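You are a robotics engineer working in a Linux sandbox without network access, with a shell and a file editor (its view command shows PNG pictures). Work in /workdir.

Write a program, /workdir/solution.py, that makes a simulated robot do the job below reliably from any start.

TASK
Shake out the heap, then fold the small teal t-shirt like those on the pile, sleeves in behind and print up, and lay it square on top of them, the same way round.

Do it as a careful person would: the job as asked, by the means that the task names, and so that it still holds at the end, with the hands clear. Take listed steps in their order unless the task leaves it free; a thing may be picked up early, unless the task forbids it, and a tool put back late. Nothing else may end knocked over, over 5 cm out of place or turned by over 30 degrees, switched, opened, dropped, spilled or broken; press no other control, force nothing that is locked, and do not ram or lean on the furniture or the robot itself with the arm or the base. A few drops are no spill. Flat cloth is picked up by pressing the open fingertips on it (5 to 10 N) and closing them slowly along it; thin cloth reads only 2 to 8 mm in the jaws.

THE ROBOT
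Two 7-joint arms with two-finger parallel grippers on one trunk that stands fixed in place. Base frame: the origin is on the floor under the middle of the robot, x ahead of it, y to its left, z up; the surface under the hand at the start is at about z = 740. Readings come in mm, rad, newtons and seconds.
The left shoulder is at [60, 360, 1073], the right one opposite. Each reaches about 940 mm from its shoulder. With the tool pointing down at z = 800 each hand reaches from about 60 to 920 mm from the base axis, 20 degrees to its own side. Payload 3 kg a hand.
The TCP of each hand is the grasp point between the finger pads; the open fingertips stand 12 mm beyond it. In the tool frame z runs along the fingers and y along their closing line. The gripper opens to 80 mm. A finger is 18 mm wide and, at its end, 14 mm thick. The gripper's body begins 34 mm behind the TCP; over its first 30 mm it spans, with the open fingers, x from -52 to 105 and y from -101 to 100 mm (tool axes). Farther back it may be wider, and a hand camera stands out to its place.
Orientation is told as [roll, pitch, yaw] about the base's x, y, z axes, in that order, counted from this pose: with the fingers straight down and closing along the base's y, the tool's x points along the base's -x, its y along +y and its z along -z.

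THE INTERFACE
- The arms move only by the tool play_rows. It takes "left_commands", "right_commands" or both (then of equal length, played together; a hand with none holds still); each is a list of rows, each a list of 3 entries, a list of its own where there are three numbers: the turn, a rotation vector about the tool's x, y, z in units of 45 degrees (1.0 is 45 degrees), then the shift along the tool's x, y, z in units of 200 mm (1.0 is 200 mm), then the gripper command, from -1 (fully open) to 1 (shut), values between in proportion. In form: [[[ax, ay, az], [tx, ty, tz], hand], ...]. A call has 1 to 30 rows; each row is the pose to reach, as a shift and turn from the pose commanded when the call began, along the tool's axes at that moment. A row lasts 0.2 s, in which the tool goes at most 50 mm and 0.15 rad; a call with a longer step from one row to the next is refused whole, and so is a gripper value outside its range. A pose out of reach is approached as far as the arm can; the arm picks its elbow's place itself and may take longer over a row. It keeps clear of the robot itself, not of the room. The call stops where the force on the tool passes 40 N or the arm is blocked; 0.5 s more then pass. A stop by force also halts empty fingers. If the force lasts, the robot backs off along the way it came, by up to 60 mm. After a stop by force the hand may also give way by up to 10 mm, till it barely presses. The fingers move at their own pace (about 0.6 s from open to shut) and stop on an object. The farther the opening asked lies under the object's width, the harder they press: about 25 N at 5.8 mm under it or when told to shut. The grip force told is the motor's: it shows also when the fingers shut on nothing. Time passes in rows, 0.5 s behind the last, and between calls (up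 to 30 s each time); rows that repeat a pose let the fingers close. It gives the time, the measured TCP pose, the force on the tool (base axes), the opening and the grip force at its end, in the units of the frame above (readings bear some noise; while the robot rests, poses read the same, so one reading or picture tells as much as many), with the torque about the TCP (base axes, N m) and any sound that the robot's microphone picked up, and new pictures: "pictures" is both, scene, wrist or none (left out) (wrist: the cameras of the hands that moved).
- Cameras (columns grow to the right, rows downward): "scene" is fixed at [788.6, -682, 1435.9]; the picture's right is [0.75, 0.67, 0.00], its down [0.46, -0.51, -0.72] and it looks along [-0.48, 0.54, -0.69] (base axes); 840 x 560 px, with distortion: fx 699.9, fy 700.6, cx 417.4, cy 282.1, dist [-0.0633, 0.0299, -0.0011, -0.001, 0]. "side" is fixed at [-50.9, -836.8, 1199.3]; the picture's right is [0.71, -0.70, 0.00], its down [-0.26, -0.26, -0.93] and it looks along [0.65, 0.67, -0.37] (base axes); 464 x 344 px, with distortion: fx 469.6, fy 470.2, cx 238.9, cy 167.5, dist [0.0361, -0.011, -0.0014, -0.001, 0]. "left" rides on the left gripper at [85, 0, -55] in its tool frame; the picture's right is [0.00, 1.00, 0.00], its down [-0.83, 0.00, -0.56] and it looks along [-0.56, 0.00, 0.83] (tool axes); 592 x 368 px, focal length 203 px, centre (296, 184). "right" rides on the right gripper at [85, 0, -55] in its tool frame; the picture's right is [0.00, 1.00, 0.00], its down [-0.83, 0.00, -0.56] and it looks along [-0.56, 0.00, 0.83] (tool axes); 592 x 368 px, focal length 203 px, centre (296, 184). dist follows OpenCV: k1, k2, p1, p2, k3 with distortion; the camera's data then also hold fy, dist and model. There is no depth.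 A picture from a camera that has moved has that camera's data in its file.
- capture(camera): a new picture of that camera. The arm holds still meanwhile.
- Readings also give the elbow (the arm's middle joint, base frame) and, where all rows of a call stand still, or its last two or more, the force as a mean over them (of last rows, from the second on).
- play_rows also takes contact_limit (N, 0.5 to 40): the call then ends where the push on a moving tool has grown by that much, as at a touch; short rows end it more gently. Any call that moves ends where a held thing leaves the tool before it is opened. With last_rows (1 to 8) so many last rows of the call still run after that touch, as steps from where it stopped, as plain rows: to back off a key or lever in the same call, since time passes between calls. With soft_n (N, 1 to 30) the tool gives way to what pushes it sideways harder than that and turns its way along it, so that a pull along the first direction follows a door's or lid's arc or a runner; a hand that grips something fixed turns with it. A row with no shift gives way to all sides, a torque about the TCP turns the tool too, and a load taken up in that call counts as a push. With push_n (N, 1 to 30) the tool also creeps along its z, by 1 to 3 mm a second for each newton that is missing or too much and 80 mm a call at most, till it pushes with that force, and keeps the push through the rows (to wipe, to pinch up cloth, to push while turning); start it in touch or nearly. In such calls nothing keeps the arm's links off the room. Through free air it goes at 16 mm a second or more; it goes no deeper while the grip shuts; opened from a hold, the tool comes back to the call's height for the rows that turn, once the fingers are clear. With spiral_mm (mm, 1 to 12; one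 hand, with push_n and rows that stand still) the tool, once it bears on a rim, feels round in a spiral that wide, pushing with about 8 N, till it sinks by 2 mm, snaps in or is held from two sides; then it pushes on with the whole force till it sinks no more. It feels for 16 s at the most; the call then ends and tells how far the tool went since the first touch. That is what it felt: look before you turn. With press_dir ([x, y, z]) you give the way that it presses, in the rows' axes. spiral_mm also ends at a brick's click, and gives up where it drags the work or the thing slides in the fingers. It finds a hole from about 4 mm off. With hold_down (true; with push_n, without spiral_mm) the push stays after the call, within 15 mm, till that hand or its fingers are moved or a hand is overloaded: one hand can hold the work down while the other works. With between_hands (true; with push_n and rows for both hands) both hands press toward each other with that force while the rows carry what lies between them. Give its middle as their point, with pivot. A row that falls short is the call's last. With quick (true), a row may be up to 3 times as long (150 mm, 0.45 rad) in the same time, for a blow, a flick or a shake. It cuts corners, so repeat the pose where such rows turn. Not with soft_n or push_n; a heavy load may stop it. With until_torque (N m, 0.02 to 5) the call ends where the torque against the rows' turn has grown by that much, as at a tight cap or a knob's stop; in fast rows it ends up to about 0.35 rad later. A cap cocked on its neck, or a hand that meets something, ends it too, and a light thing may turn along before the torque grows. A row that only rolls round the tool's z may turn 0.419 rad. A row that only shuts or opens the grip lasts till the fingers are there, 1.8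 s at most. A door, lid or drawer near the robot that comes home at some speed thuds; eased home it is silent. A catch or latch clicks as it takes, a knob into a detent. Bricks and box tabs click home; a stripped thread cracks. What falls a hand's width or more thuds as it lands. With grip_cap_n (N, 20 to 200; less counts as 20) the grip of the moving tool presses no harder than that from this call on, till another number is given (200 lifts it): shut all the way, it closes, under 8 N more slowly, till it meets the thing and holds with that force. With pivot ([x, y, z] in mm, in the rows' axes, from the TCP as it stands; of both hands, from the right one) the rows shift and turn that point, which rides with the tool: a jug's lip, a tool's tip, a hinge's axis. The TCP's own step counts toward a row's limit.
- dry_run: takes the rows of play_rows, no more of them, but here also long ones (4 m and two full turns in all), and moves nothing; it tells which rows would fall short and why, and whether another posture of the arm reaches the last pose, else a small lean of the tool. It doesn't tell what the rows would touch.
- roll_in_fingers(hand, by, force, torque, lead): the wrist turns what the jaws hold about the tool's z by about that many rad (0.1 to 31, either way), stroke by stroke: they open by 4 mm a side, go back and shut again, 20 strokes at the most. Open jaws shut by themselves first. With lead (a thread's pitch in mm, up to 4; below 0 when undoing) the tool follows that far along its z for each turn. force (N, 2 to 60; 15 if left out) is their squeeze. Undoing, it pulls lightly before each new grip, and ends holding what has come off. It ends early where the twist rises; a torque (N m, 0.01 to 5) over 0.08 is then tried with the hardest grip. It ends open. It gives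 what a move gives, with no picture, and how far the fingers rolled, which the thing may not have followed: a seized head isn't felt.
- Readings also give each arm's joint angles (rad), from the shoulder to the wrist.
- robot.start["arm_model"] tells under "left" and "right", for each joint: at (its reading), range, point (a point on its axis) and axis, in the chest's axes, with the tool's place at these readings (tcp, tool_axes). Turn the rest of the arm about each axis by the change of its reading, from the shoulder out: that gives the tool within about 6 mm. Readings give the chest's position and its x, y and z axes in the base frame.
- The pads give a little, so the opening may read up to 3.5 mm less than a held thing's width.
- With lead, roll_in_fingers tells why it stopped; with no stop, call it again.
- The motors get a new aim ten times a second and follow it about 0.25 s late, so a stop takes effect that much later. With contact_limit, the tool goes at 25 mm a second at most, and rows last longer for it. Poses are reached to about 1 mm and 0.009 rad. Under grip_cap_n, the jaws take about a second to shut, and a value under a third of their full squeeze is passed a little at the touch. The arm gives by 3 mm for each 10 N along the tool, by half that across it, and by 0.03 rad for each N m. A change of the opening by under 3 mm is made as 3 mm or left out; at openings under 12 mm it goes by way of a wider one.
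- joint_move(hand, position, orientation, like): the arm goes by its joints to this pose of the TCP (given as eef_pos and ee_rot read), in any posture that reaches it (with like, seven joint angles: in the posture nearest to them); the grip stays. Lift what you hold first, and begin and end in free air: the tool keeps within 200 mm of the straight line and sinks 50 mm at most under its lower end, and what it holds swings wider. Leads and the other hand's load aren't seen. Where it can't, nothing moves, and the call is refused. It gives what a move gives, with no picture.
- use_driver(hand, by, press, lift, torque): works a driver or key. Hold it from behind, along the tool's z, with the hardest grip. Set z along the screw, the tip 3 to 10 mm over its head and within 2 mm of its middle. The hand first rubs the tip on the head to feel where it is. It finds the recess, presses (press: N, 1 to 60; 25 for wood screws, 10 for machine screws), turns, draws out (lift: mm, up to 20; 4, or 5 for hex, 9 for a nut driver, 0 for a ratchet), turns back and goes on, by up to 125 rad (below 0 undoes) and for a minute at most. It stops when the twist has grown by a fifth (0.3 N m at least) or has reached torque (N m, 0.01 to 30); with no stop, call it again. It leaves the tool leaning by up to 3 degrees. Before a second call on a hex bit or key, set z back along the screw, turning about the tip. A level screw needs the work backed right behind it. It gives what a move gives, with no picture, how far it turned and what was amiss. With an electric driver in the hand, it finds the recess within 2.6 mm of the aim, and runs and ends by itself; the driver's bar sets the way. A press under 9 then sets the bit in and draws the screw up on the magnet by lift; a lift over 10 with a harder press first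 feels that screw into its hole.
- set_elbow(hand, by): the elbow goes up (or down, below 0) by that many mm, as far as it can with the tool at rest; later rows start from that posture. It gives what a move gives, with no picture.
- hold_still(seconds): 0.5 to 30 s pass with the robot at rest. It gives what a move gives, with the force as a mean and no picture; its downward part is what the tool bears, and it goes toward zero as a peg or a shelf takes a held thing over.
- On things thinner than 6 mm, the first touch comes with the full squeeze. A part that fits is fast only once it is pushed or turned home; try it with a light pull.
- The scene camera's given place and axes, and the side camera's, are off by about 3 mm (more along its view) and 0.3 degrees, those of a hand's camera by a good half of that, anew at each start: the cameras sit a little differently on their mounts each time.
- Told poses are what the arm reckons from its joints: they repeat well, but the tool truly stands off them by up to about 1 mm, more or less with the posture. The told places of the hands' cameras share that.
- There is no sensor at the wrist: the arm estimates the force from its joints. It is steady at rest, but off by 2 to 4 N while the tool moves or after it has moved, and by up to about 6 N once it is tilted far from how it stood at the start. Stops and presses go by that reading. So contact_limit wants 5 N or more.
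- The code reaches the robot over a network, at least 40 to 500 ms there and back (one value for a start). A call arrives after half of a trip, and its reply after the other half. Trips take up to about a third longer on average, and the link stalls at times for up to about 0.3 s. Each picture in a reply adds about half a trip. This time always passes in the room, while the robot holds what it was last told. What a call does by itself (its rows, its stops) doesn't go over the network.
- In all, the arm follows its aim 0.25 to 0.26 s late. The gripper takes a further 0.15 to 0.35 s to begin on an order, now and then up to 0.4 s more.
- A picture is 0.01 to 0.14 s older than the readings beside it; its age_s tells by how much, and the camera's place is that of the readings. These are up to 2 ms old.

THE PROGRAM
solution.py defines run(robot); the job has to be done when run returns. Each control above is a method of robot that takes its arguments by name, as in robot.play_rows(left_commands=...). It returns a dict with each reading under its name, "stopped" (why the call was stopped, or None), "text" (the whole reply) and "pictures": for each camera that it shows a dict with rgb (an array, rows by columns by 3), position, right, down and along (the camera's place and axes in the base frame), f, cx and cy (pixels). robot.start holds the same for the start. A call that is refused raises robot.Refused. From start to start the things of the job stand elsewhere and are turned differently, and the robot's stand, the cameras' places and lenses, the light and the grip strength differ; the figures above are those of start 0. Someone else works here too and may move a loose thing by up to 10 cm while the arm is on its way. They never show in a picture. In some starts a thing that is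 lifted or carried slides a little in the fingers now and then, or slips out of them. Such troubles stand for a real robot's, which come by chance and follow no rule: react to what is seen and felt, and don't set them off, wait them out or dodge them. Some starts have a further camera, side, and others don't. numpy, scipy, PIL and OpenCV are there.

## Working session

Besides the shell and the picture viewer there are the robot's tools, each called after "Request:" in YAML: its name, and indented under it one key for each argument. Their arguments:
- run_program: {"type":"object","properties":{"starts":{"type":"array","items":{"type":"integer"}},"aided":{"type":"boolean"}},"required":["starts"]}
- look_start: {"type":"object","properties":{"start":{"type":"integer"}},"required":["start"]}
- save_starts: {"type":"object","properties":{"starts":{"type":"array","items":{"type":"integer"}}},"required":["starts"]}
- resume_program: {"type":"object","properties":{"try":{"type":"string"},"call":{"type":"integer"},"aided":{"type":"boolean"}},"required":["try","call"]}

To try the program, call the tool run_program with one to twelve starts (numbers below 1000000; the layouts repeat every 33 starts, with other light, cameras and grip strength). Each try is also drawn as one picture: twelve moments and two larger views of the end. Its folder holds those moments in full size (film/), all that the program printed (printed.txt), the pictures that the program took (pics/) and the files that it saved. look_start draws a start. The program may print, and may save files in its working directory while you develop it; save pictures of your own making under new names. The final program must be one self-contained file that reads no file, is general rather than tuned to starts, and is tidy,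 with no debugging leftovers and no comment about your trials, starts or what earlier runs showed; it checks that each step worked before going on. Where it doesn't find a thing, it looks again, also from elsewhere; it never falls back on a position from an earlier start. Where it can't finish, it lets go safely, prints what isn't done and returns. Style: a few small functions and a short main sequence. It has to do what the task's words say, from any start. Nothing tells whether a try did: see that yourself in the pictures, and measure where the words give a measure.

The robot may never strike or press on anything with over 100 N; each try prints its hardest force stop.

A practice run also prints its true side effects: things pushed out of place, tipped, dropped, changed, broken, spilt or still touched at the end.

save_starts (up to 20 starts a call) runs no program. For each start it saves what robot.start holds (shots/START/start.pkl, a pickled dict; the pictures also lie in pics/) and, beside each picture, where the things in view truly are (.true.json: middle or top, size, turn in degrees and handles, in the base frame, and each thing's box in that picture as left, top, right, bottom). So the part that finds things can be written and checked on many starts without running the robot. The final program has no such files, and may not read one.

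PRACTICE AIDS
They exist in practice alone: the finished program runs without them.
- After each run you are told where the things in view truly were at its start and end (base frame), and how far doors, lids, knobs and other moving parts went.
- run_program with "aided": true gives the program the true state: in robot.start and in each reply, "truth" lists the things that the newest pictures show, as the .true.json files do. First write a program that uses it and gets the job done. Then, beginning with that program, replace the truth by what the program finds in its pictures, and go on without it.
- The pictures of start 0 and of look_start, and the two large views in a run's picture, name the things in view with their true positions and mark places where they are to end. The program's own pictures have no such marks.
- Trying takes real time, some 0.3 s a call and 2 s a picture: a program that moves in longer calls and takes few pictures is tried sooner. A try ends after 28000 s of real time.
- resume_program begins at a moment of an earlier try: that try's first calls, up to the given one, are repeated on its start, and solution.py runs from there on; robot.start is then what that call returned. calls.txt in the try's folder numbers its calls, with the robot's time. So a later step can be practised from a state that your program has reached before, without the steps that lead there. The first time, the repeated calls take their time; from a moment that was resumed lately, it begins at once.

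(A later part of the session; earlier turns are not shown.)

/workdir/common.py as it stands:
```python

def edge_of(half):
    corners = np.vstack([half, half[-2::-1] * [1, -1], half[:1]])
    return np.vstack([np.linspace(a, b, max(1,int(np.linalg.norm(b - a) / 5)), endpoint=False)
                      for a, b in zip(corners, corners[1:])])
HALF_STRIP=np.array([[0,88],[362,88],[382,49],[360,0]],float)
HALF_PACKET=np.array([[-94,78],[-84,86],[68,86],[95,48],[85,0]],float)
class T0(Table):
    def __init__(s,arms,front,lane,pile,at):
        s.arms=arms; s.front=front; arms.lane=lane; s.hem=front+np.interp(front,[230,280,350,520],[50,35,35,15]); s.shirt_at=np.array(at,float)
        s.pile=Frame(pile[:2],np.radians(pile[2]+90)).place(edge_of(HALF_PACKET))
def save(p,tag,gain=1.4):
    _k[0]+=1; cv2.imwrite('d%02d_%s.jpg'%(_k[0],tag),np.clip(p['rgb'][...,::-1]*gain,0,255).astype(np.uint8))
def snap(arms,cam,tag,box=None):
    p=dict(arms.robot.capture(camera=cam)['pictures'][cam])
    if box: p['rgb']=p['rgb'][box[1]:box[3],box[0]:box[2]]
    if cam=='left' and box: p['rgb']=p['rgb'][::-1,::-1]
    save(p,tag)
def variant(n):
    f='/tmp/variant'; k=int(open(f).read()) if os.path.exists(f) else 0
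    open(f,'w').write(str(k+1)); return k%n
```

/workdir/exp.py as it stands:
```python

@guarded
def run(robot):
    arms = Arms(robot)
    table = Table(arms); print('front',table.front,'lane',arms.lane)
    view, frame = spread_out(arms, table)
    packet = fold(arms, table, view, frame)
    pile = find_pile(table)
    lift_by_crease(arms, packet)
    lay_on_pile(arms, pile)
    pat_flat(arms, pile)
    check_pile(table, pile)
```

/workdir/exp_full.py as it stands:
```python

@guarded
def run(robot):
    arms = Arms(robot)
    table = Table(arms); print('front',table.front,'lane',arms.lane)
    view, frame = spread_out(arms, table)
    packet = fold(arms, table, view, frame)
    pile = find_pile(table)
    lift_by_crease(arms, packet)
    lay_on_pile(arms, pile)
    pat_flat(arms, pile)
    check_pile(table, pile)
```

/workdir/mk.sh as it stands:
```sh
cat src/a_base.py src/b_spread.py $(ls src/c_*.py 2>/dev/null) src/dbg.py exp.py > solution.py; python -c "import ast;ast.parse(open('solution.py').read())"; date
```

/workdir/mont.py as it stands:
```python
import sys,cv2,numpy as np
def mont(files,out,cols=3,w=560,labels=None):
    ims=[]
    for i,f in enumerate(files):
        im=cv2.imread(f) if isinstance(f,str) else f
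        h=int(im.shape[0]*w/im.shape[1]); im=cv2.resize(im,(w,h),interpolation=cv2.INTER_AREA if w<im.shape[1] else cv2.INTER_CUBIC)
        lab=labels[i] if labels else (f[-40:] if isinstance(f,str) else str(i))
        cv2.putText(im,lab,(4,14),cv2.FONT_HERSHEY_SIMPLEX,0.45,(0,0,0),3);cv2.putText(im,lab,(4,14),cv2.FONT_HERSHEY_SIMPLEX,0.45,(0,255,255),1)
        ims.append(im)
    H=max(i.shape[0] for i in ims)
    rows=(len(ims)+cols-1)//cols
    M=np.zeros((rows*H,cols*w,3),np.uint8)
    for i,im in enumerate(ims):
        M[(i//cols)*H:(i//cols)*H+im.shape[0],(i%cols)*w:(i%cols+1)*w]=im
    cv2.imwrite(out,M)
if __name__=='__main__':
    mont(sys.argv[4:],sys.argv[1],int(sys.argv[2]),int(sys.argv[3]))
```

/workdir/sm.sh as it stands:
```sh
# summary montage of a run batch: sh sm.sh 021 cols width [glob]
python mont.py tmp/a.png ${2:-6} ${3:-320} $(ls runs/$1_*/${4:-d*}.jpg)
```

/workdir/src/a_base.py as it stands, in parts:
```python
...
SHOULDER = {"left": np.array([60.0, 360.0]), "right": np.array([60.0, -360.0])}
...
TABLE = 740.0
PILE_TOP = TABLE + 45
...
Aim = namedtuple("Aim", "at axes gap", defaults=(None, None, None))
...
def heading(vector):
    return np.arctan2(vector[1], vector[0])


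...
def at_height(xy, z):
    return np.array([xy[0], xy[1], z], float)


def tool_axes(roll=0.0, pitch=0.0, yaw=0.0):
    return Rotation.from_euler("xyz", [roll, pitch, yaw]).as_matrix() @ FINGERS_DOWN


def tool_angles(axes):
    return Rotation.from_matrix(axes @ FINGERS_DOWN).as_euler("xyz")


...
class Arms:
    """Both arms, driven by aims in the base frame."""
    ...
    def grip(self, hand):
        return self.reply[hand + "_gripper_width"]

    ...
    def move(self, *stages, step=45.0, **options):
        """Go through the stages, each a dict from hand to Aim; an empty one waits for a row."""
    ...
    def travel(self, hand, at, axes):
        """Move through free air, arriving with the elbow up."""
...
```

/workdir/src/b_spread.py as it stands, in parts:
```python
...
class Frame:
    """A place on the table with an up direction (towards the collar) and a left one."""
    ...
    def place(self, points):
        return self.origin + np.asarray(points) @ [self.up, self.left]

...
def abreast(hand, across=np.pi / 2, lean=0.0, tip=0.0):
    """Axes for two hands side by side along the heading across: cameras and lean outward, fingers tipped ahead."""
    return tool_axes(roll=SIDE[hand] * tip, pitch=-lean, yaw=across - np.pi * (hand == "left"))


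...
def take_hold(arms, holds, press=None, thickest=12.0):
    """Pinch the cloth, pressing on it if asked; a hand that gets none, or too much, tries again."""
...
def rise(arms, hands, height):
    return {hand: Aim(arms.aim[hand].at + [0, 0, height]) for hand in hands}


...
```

View /workdir/tmp/a.png

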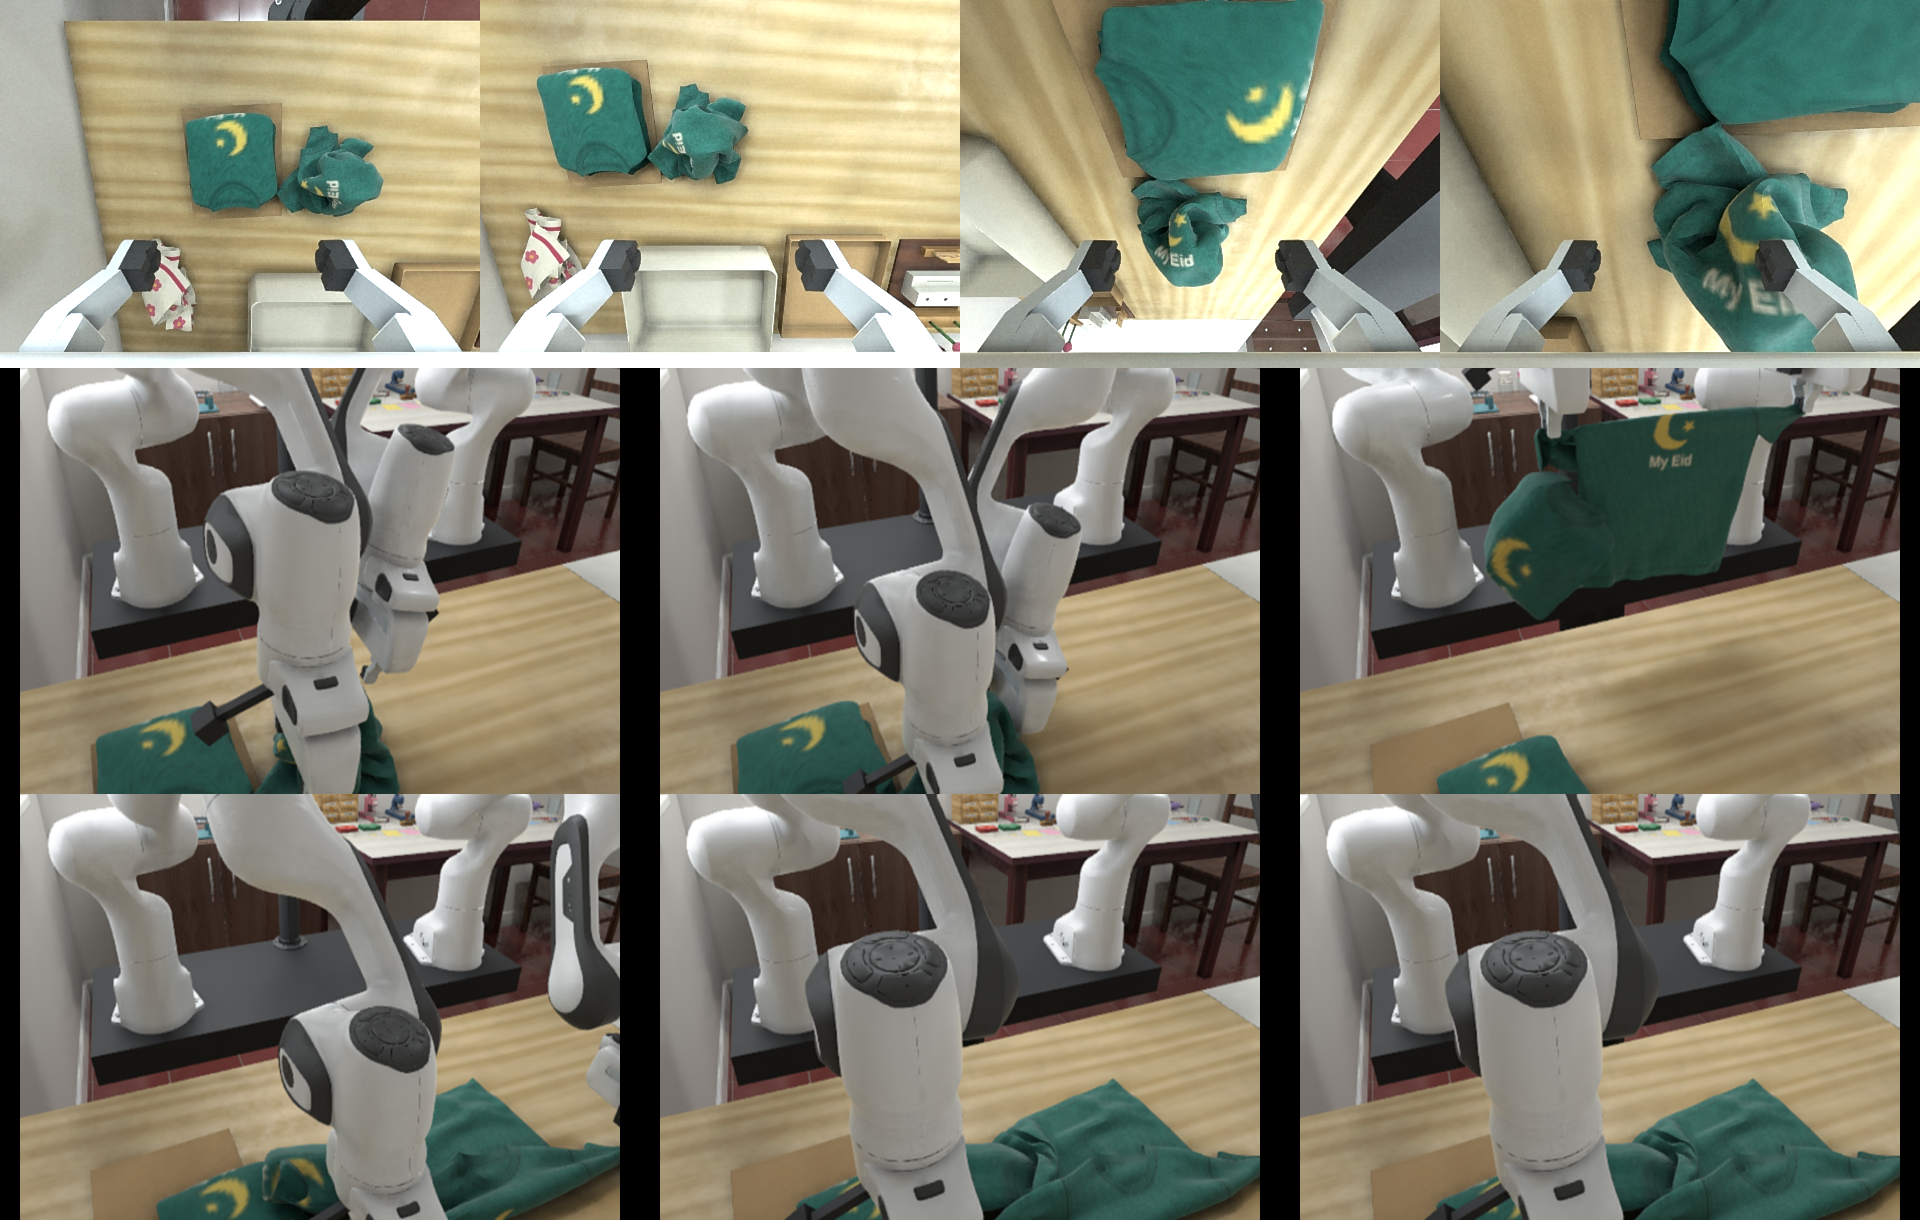

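```bash
cd /workdir && cat common.py > exp.py && cat >> exp.py <<'E'

@guarded
def run(robot):
    arms = Arms(robot)
    table = T0(arms,279,31,(543,-388,-86),(566,-187))
    L=arms.aim["left"]; R=arms.aim["right"]; print(L.at,R.at)
    take_hold(arms,{"left":Aim(at_height(L.at,TABLE+6),L.axes,25.0)},press=6,thickest=5)
    spot=np.array([590,-335.])
    ax=abreast("right",lean=0.15)
    arms.move({"right":Aim(at_height(spot,850),ax,40.0)},{"right":Aim(at_height(spot,PILE_TOP+22))})
    arms.move({"right":Aim()},{},{},{},{},{},{},{},push_n=15,hold_down=True); print(arms.reply['right_eef_pos'],arms.reply['right_contact_force'])
    snap(arms,"scene","a",(0,150,840,560))
    p=arms.aim["left"].at
    arms.move({"left":Aim(p+[0,30,25])},{"left":Aim(p+[0,200,30])},{})
    print(arms.reply['left_contact_force'])
    for k in range(6):
        arms.move({"left":Aim(arms.aim["left"].at+[0,25,0])},{},{},contact_limit=20)
        print(np.round(arms.reply['left_eef_pos']),arms.reply['left_contact_force'],arms.grip("left"),arms.reply['right_contact_force'])
        if k in (1,3,5): snap(arms,"right","b")
    arms.move(rise(arms,["right"],120)); snap(arms,"right","c"); snap(arms,"scene","a",(0,150,840,560))
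E
sh mk.sh
```

```text
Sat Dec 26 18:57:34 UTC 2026
```

Request:
resume_program:
  try: "076_start146"
  call: 13

```text
start 146: the program ran to its end; ended at 47 s after 18 calls; force stops 0; side effects: eid tee is still touched; picture: runs/077_start146/film.png
truly, at the start (base frame, mm): small teal t-shirt middle [566.0, -187.0, 774.0], its own corners (two of the hem, then the upper outer ends) [[664.0, -159.0, 743.0], [572.0, -152.0, 741.0], [500.0, -112.0, 744.0], [598.0, -283.0, 746.0]], the middle of its top edge [470.0, -224.0, 751.0], 23% lying open; folded teal t-shirt middle [543.0, -388.0, 775.0], turned -86.0 degrees; folded teal t-shirt middle [548.0, -381.0, 754.0], turned -88.0 degrees; shirt board middle [548.0, -384.0, 742.0], turned -87.0 degrees
truly, at the end (base frame, mm): small teal t-shirt middle [546.0, 0.0, 755.0], its own corners (two of the hem, then the upper outer ends) [[617.0, -149.0, 743.0], [567.0, -50.0, 742.0], [504.0, 237.0, 769.0], [510.0, -195.0, 741.0]], the middle of its top edge [419.0, 18.0, 742.0], 53% lying open; folded teal t-shirt middle [542.0, -388.0, 774.0], turned -85.0 degrees; folded teal t-shirt middle [548.0, -381.0, 754.0], turned -87.0 degrees; shirt board middle [548.0, -383.0, 742.0], turned -87.0 degrees; wooden greeting tag middle [824.0, 365.0, 769.0], turned -90.0 degrees; flowered tea towel middle [854.0, -541.0, 760.0], its own corners [[974.0, -544.0, 741.0], [892.0, -488.0, 741.0], [738.0, -588.0, 741.0], [823.0, -487.0, 769.0]], 17% lying open; cream basket middle [932.0, -195.0, 785.0], turned -90.0 degrees; gift tray middle [922.0, 115.0, 755.0], turned -90.0 degrees; posy block middle [912.0, 365.0, 766.0], turned -90.0 degrees
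[ 503.1 -121.1  851.2] [ 630.1 -250.2  849.2]
grip 2.5; [589.8, -331.9, 791.0] [-3.9, -0.9, 14.9]
[-0.7, -1.6, 0.0]
[503. 101. 782.] [-0.1, -2.5, -1.3] 2.5 [-1.4, -1.3, 15.0]
[504. 126. 782.] [-0.2, -3.3, -2.1] 2.5 [-1.9, -1.5, 15.0]
[504. 151. 782.] [-0.2, -3.1, -1.2] 2.5 [-1.4, -1.4, 15.0]
[504. 176. 782.] [1.2, -3.1, -1.8] 2.5 [-1.0, -1.3, 14.9]
[504. 201. 782.] [-0.8, -2.5, -3.8] 2.5 [-0.8, -1.3, 14.9]
[504. 226. 781.] [0.6, -3.1, -4.4] 2.5 [-0.8, -1.4, 14.8]
```

```bash
cd /workdir && cat common.py > exp.py && cat >> exp.py <<'E'

def peek(arms,tag):
    for cam in ("scene","left"):
        p=arms.robot.capture(camera=cam)['pictures'][cam]
        d=arms.aim["right"].at-[0,0,90]-p['position']; z=d@p['along']
        u,v=int(p['cx']+p['f']*(d@p['right'])/z),int(p['cy']+p['f']*(d@p['down'])/z); r=int(p['f']*190/z)
        im=cv2.copyMakeBorder(p['rgb'],600,600,600,600,0)[v+600-r:v+600+r,u+600-r:u+600+r]
        if cam=="left": im=im[::-1,::-1]
        save({'rgb':cv2.resize(im,(320,320),interpolation=cv2.INTER_CUBIC)},tag)
@guarded
def run(robot):
    arms = Arms(robot)
    pile=Frame([676,-406],np.radians(-13))
    arms.travel("left",np.array([560,260,900.]),tool_axes(pitch=-0.55,yaw=-np.pi/2))
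    peek(arms,"lift")
    end=-46; start = pile.place([end + 167, 0])
    yaw = max(pile.angle - np.pi / 2, heading(start - SHOULDER["right"]) - 2.04)
    now = arms.aim["right"]
    halfway = Aim(at_height((now.at[:2] + start) / 2, PILE_TOP + 220), tool_axes(yaw=(tool_angles(now.axes)[2] + yaw) / 2))
    arms.move({"right": halfway}); peek(arms,"half")
    arms.move({"right": Aim(at_height(start, PILE_TOP + 205), tool_axes(yaw=yaw))}, {}, {}); peek(arms,"over")
    for angle in np.linspace(0, np.pi / 2, 7):
        arms.move({"right": Aim(at_height(start - pile.up * 167 * np.sin(angle), PILE_TOP + 27 + 130 * np.cos(angle)), tool_axes(roll=0.5 * np.sin(angle), yaw=yaw))},step=25)
        if round(angle/np.pi*12)%2==0 and angle<1.5: peek(arms,"lay")
E
sh mk.sh
```

```text
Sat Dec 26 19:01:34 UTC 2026
```

Request:
resume_program:
  try: "076_start152"
  call: 110

```text
start 152: the program ran to its end; ended at 296 s after 22 calls; force stops 0; side effects: eid tee is still touched; picture: runs/078_start152/film.png
truly, at the start (base frame, mm): small teal t-shirt middle [630.0, -130.0, 774.0], its own corners (two of the hem, then the upper outer ends) [[715.0, -74.0, 743.0], [625.0, -95.0, 741.0], [545.0, -78.0, 744.0], [687.0, -214.0, 741.0]], the middle of its top edge [549.0, -194.0, 751.0], 23% lying open; folded teal t-shirt middle [679.0, -405.0, 774.0], turned -101.0 degrees; folded teal t-shirt middle [683.0, -401.0, 754.0], turned -104.0 degrees; shirt board middle [684.0, -402.0, 742.0], turned -102.0 degrees
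truly, at the end (base frame, mm): small teal t-shirt middle [690.0, -407.0, 803.0], its own corners (two of the hem, then the upper outer ends) [[784.0, -373.0, 811.0], [745.0, -474.0, 786.0], [785.0, -468.0, 762.0], [638.0, -357.0, 795.0]], the middle of its top edge [741.0, -430.0, 805.0], 24% lying open; folded teal t-shirt middle [679.0, -405.0, 774.0], turned -101.0 degrees; folded teal t-shirt middle [683.0, -401.0, 754.0], turned -104.0 degrees; shirt board middle [684.0, -402.0, 742.0], turned -102.0 degrees; flowered tea towel middle [954.0, -491.0, 760.0], its own corners [[1074.0, -494.0, 741.0], [992.0, -439.0, 741.0], [837.0, -539.0, 741.0], [923.0, -438.0, 769.0]], 17% lying open; wooden greeting tag middle [924.0, 415.0, 769.0], turned -90.0 degrees
```

```bash
cd /workdir && sh sm.sh 078 6 320
```

```text
(no output)
```

View /workdir/tmp/a.png

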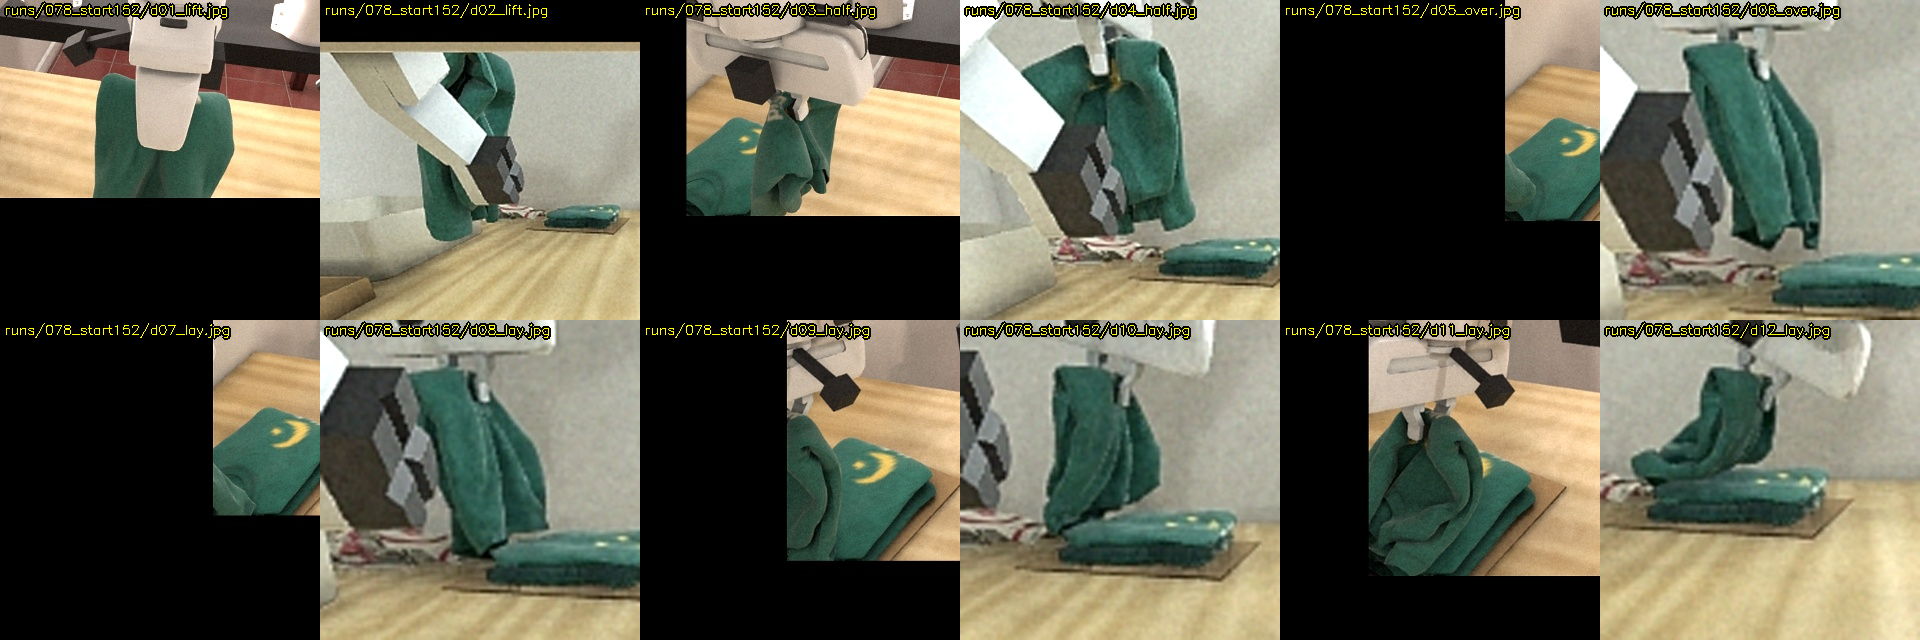

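```bash
cd /workdir && cat mk.sh && wc -l src/*.py exp_full.py && cat src/a_base.py
```

```text
cat src/a_base.py src/b_spread.py $(ls src/c_*.py 2>/dev/null) src/dbg.py exp.py > solution.py; python -c "import ast;ast.parse(open('solution.py').read())"; date
  296 src/a_base.py
  360 src/b_spread.py
  106 src/c_fold.py
   59 src/c_lay.py
   39 src/dbg.py
   12 exp_full.py
  872 total
"""Shake out a t-shirt, fold it and lay it on the pile. Lengths are in mm, angles in rad."""
from collections import namedtuple
from functools import partial

import cv2
import numpy as np
from scipy.spatial import cKDTree
from scipy.spatial.transform import Rotation

HANDS = ("left", "right")
SIDE = {"left": 1, "right": -1}
OTHER = {"left": "right", "right": "left"}
SHOULDER = {"left": np.array([60.0, 360.0]), "right": np.array([60.0, -360.0])}
SHOULDER_Z = 1073.0
TABLE = 740.0
PILE_TOP = TABLE + 45
OPEN = 80.0
FINGERS_DOWN = np.diag([-1.0, 1.0, -1.0])

MAP_ORIGIN = np.array([100.0, -1150.0])
MAP_SIZE = (1050, 1750)
FINGER_IN_VIEW = np.array([[166, 232], [226, 232], [226, 300], [185, 368], [50, 368]])

# Half the flat shirt as (up from the hem, out from the middle).
HEM_CORNER, ARMPIT, CUFF, SLEEVE_TIP, SHOULDER_SEAM, COLLAR_TIP, NAPE = HALF_SHIRT = np.array(
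    [[0, 144], [232, 147], [222, 183], [287, 230], [348, 118], [382, 49], [360, 0]], float)
# Half a folded shirt as (up from its centre, out from the middle).
HALF_FOLDED = np.array([[-95, 78], [-85, 87], [68, 87], [96, 48], [86, 0]], float)
FOLD_LINE = 88.0

Aim = namedtuple("Aim", "at axes gap", defaults=(None, None, None))
View = namedtuple("View", "outline picture")


class Setback(Exception):
    """A step did not come out as it should."""


# ---------------------------------------------------------------- geometry

def unit(angle):
    return np.array([np.cos(angle), np.sin(angle)])


def heading(vector):
    return np.arctan2(vector[1], vector[0])


def wrapped(angle):
    return (angle + np.pi) % (2 * np.pi) - np.pi


def at_height(xy, z):
    return np.array([xy[0], xy[1], z], float)


def tool_axes(roll=0.0, pitch=0.0, yaw=0.0):
    return Rotation.from_euler("xyz", [roll, pitch, yaw]).as_matrix() @ FINGERS_DOWN


def tool_angles(axes):
    return Rotation.from_matrix(axes @ FINGERS_DOWN).as_euler("xyz")


def turn_between(axes, other):
    return Rotation.from_matrix(axes.T @ other).as_rotvec()


def partway(axes, other, share):
    return axes @ Rotation.from_rotvec(turn_between(axes, other) * share).as_matrix()


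def within_reach(hand, at, axes):
    """The axes, leaned no more than it takes for the wrist to be neither too near nor too far."""
    out = at - at_height(SHOULDER[hand], SHOULDER_Z)
    hinge = np.array([out[1], -out[0], 0]) / np.linalg.norm(out[:2])
    options = []
    for lean in np.linspace(-0.6, 0.6, 61):
        leaned = Rotation.from_rotvec(hinge * lean).as_matrix() @ axes
        flange = out - 207 * leaned[:, 2]
        along = flange @ leaned[:, 2]
        wrist = np.hypot(along, np.linalg.norm(flange - along * leaned[:, 2]) - 88)
        options.append((max(wrist - 702, 212 - wrist, 0) + abs(lean), lean, leaned))
    return min(options)[2]


def reach_to(hand, xy):
    return np.linalg.norm(xy[:2] - SHOULDER[hand])


def with_room(hand, at):
    """The point, moved ahead if it lies so near the trunk or the shoulder that the arm cannot fold up enough."""
    return at + [max(340 - reach_to(hand, at), 330 - at[0], 0), 0, 0]


def tip_drop(axes, gap):
    """How far the lowest fingertip lies under the TCP."""
    return np.abs(axes[2]) @ [7, gap / 2 + 7, 12]


# ---------------------------------------------------------------- the arms

class Arms:
    """Both arms, driven by aims in the base frame."""

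    def __init__(self, robot):
        self.robot, self.reply, self.aim = robot, robot.start, {}
        self.lane = 0.0  # the y of the middle of the place where the shirt is worked on
        for hand in HANDS:
            gap = self.grip(hand)
            self.adopt(hand, min(gap, OPEN) if gap > 15 else 0.0)

    def adopt(self, hand, gap):
        """Take the measured pose as the one that the next rows start from."""
        self.aim[hand] = Aim(np.array(self.reply[hand + "_eef_pos"], float),
                             tool_axes(*self.reply[hand + "_ee_rot"]), gap)

    def grip(self, hand):
        return self.reply[hand + "_gripper_width"]

    def rows(self, stages, step):
        """Cut the way through the stages into rows, each a dict of aims."""
        now = {hand: self.aim[hand] for hand in HANDS if any(hand in stage for stage in stages)}
        rows = []
        for stage in stages:
            goal = {hand: Aim(*(old if new is None else new for old, new in zip(aim, stage.get(hand, Aim()))))
                    for hand, aim in now.items()}
            for hand in stage:
                goal[hand] = goal[hand]._replace(axes=within_reach(hand, goal[hand].at, goal[hand].axes))
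            count = int(np.ceil(max(max(np.linalg.norm(goal[hand].at - aim.at) / step,
                                        np.linalg.norm(turn_between(aim.axes, goal[hand].axes)) / 0.14, 1)
                                    for hand, aim in now.items())))
            rows += [{hand: Aim(aim.at + (goal[hand].at - aim.at) * share,
                                partway(aim.axes, goal[hand].axes, share), goal[hand].gap)
                      for hand, aim in now.items()} for share in np.arange(1, count + 1) / count]
            now = goal
        return rows

    def command(self, hand, aim):
        start = self.aim[hand]
        return [(turn_between(start.axes, aim.axes) / (np.pi / 4)).tolist(),
                (start.axes.T @ (aim.at - start.at) / 200).tolist(), float(1 - aim.gap / 40)]

    def move(self, *stages, step=45.0, **options):
        """Go through the stages, each a dict from hand to Aim; an empty one waits for a row."""
        rows = self.rows(stages, step)
        feeling = "push_n" in options or "contact_limit" in options
        for first in range(0, len(rows), 30):
            part = rows[first:first + 30]
            commands = {hand + "_commands": [self.command(hand, row[hand]) for row in part] for hand in part[0]}
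            self.reply = self.robot.play_rows(**commands, **options)
            stopped = self.reply["stopped"]
            miss = max(np.linalg.norm(aim.at - self.reply[hand + "_eef_pos"]) for hand, aim in part[-1].items())
            self.aim.update(part[-1])
            if stopped or feeling or miss > 12:
                for hand, aim in part[-1].items():
                    self.adopt(hand, aim.gap)
            if miss > 30 and not feeling and "left the tool" not in (stopped or ""):
                raise Setback(stopped or "a hand did not get where it should")
            if stopped:
                return

    def travel(self, hand, at, axes):
        """Move through free air, arriving with the elbow up."""
        out = at[:2] - SHOULDER[hand]
        bend, angles = (np.linalg.norm(out) - 480) / 330, tool_angles(within_reach(hand, at, axes))
        twist = wrapped(SIDE[hand] * (angles[2] - heading(out)) + np.pi / 4) - np.pi / 4
        like = [-SIDE[hand] * heading(out), bend, 0, 2.3 - bend, 0, 1, twist]
        for clearance in (95, 200, 300):
            if self.aim[hand].at[2] < TABLE + clearance:
                self.back_off(hand, TABLE + clearance + 20)
            try:
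                self.reply = self.robot.joint_move(hand=hand, position=[float(v) for v in at],
                                                   orientation=angles.tolist(), like=[float(v) for v in like])
            except self.robot.Refused:
                print("REFUSED", hand, at.round(), clearance)
                continue
            self.adopt(hand, self.aim[hand].gap)
            if not self.reply["stopped"]:
                return
        raise Setback(f"the {hand} hand cannot go where it should")

    def back_off(self, hand, z):
        """Lift the hand, then move it to its own side and set it upright."""
        at, axes, _ = self.aim[hand]
        aside = with_room(hand, at_height(at, z) + [0, SIDE[hand] * 110 * (SIDE[hand] * (at[1] - self.lane) < 250), 0])
        self.move({hand: Aim(at + [0, 0, 30])}, {hand: Aim(aside, tool_axes(yaw=tool_angles(axes)[2]))})

    def approach(self, aims, z=820.0):
        """Bring both hands over their aims, each from its own side."""
        for hand in sorted(aims, key=lambda hand: -self.aim[hand].at[2]):
            x, y = aims[hand].at[:2]
            wide = SIDE[hand] * max(SIDE[hand] * (y - self.lane), 210) + self.lane
            self.travel(hand, with_room(hand, np.array([x, wide, z + 60])), aims[hand].axes)
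        self.move({hand: Aim(at_height(aim.at, z), aim.axes) for hand, aim in aims.items()})

    def park(self, hand):
        spot = np.array([400.0, self.lane + SIDE[hand] * 430.0, 1030.0])
        if np.linalg.norm(self.aim[hand].at - spot) > 20:
            self.travel(hand, spot, tool_axes())

    def picture(self, hand):
        if self.aim[hand].gap < OPEN:
            self.move({hand: Aim(gap=OPEN)})
        return self.robot.capture(camera=hand)["pictures"][hand]

    def look_down(self, hand, xy, z=1090.0):
        """A picture with the spot xy under the camera, or as nearly so as the arm reaches."""
        out = np.asarray(xy) + [60, 0] - SHOULDER[hand]
        short = out * max(0, 1 - 690 / np.linalg.norm(out))
        self.travel(hand, at_height(SHOULDER[hand] + out - short, z), tool_axes(pitch=0.35 - np.arctan(short[0] / 380)))
        return self.picture(hand)


# ---------------------------------------------------------------- seeing

def from_above(picture, image, z):
    """An image of the camera drawn onto the level plane at z: x by columns, y by rows, 1 mm a pixel."""
    lens = np.array([[picture["f"], 0, picture["cx"]], [0, picture["f"], picture["cy"]], [0, 0, 1]])
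    axes = np.array([picture["right"], picture["down"], picture["along"]])
    plane = np.column_stack([[1, 0, 0], [0, 1, 0], at_height(MAP_ORIGIN, z) - picture["position"]])
    return cv2.warpPerspective(image, lens @ axes @ plane, MAP_SIZE, flags=cv2.INTER_LINEAR | cv2.WARP_INVERSE_MAP)


def colour_lead(picture, strong, weak):
    """By what share one colour channel leads another, pixel by pixel."""
    rgb = cv2.GaussianBlur(picture["rgb"].astype(np.float32), (0, 0), 0.7)
    return (rgb[..., strong] - rgb[..., weak]) / (rgb[..., strong] + rgb[..., weak] + 20)


def clear_view(picture):
    """The part of a hand's picture that its open fingers leave free."""
    free = np.zeros(picture["rgb"].shape[:2], np.uint8)
    free[2:345, 2:-2] = 1
    mirrored = FINGER_IN_VIEW * [-1, 1] + [free.shape[1], 0]
    return cv2.fillPoly(free, [FINGER_IN_VIEW, mirrored], 0)


def contours(mask, least_area=3000):
    found, _ = cv2.findContours(mask.astype(np.uint8), cv2.RETR_EXTERNAL, cv2.CHAIN_APPROX_NONE)
    return [contour for contour in found if cv2.contourArea(contour) > least_area]


def cloth_map(pictures, z=TABLE + 4):
    """Where teal things are at height z, less whatever any of the pictures shows to be bare."""
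    cloth, bare = np.zeros(MAP_SIZE[::-1], bool), np.zeros(MAP_SIZE[::-1], bool)
    for picture in pictures:
        seen = from_above(picture, clear_view(picture), z) > 0
        lead = from_above(picture, colour_lead(picture, 1, 0), z) * seen
        teal = cv2.morphologyEx((lead > 0.07).astype(np.uint8), cv2.MORPH_CLOSE, disc(4))
        solid = [contour for contour in contours(teal, 300) if cloth_colour(lead, contour)]
        teal = cv2.drawContours(np.zeros_like(teal), solid, -1, 1, cv2.FILLED) > 0
        cloth |= teal
        bare |= seen & ~teal
    return cv2.morphologyEx((cloth & ~bare).astype(np.uint8), cv2.MORPH_OPEN, disc(1))


def disc(radius):
    return cv2.getStructuringElement(cv2.MORPH_ELLIPSE, (2 * radius + 1, 2 * radius + 1))


def outlines(mask):
    return [contour[:, 0] + MAP_ORIGIN for contour in contours(mask)]


def filled(outline):
    return cv2.fillPoly(np.zeros(MAP_SIZE[::-1], np.uint8), [np.int32(outline - MAP_ORIGIN)], 1)


def cloth_colour(lead, contour):
    x, y, width, height = cv2.boundingRect(contour)
    return np.mean(lead[y:y + height, x:x + width] > 0.15) > 0.1


def table_front(picture):
    """The x of the table's near edge: where the picture turns most sharply to the yellow of wood."""
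    x, y = np.int32(picture["position"][:2] - MAP_ORIGIN)
    first = max(x - 190, 0)
    rgb = picture["rgb"].astype(np.float32)
    yellow = from_above(picture, rgb[..., 1] - 0.8 * rgb[..., 2], TABLE)[y - 100:y + 100, first:x + 400]
    rise = np.convolve(np.percentile(yellow, 60, axis=0), [1] * 12 + [-1] * 12, "valid")
    return MAP_ORIGIN[0] + first + 12 + np.argmax(rise)


def middle_of(outline):
    moments = cv2.moments(outline.astype(np.float32))
    return np.array([moments["m10"], moments["m01"]]) / moments["m00"]


def area_of(outline):
    return cv2.contourArea(outline.astype(np.float32))


def squareness(outline):
    """The share that an outline fills of the smallest rectangle round it."""
    return area_of(outline) / np.prod(cv2.minAreaRect(outline.astype(np.float32))[1])
```

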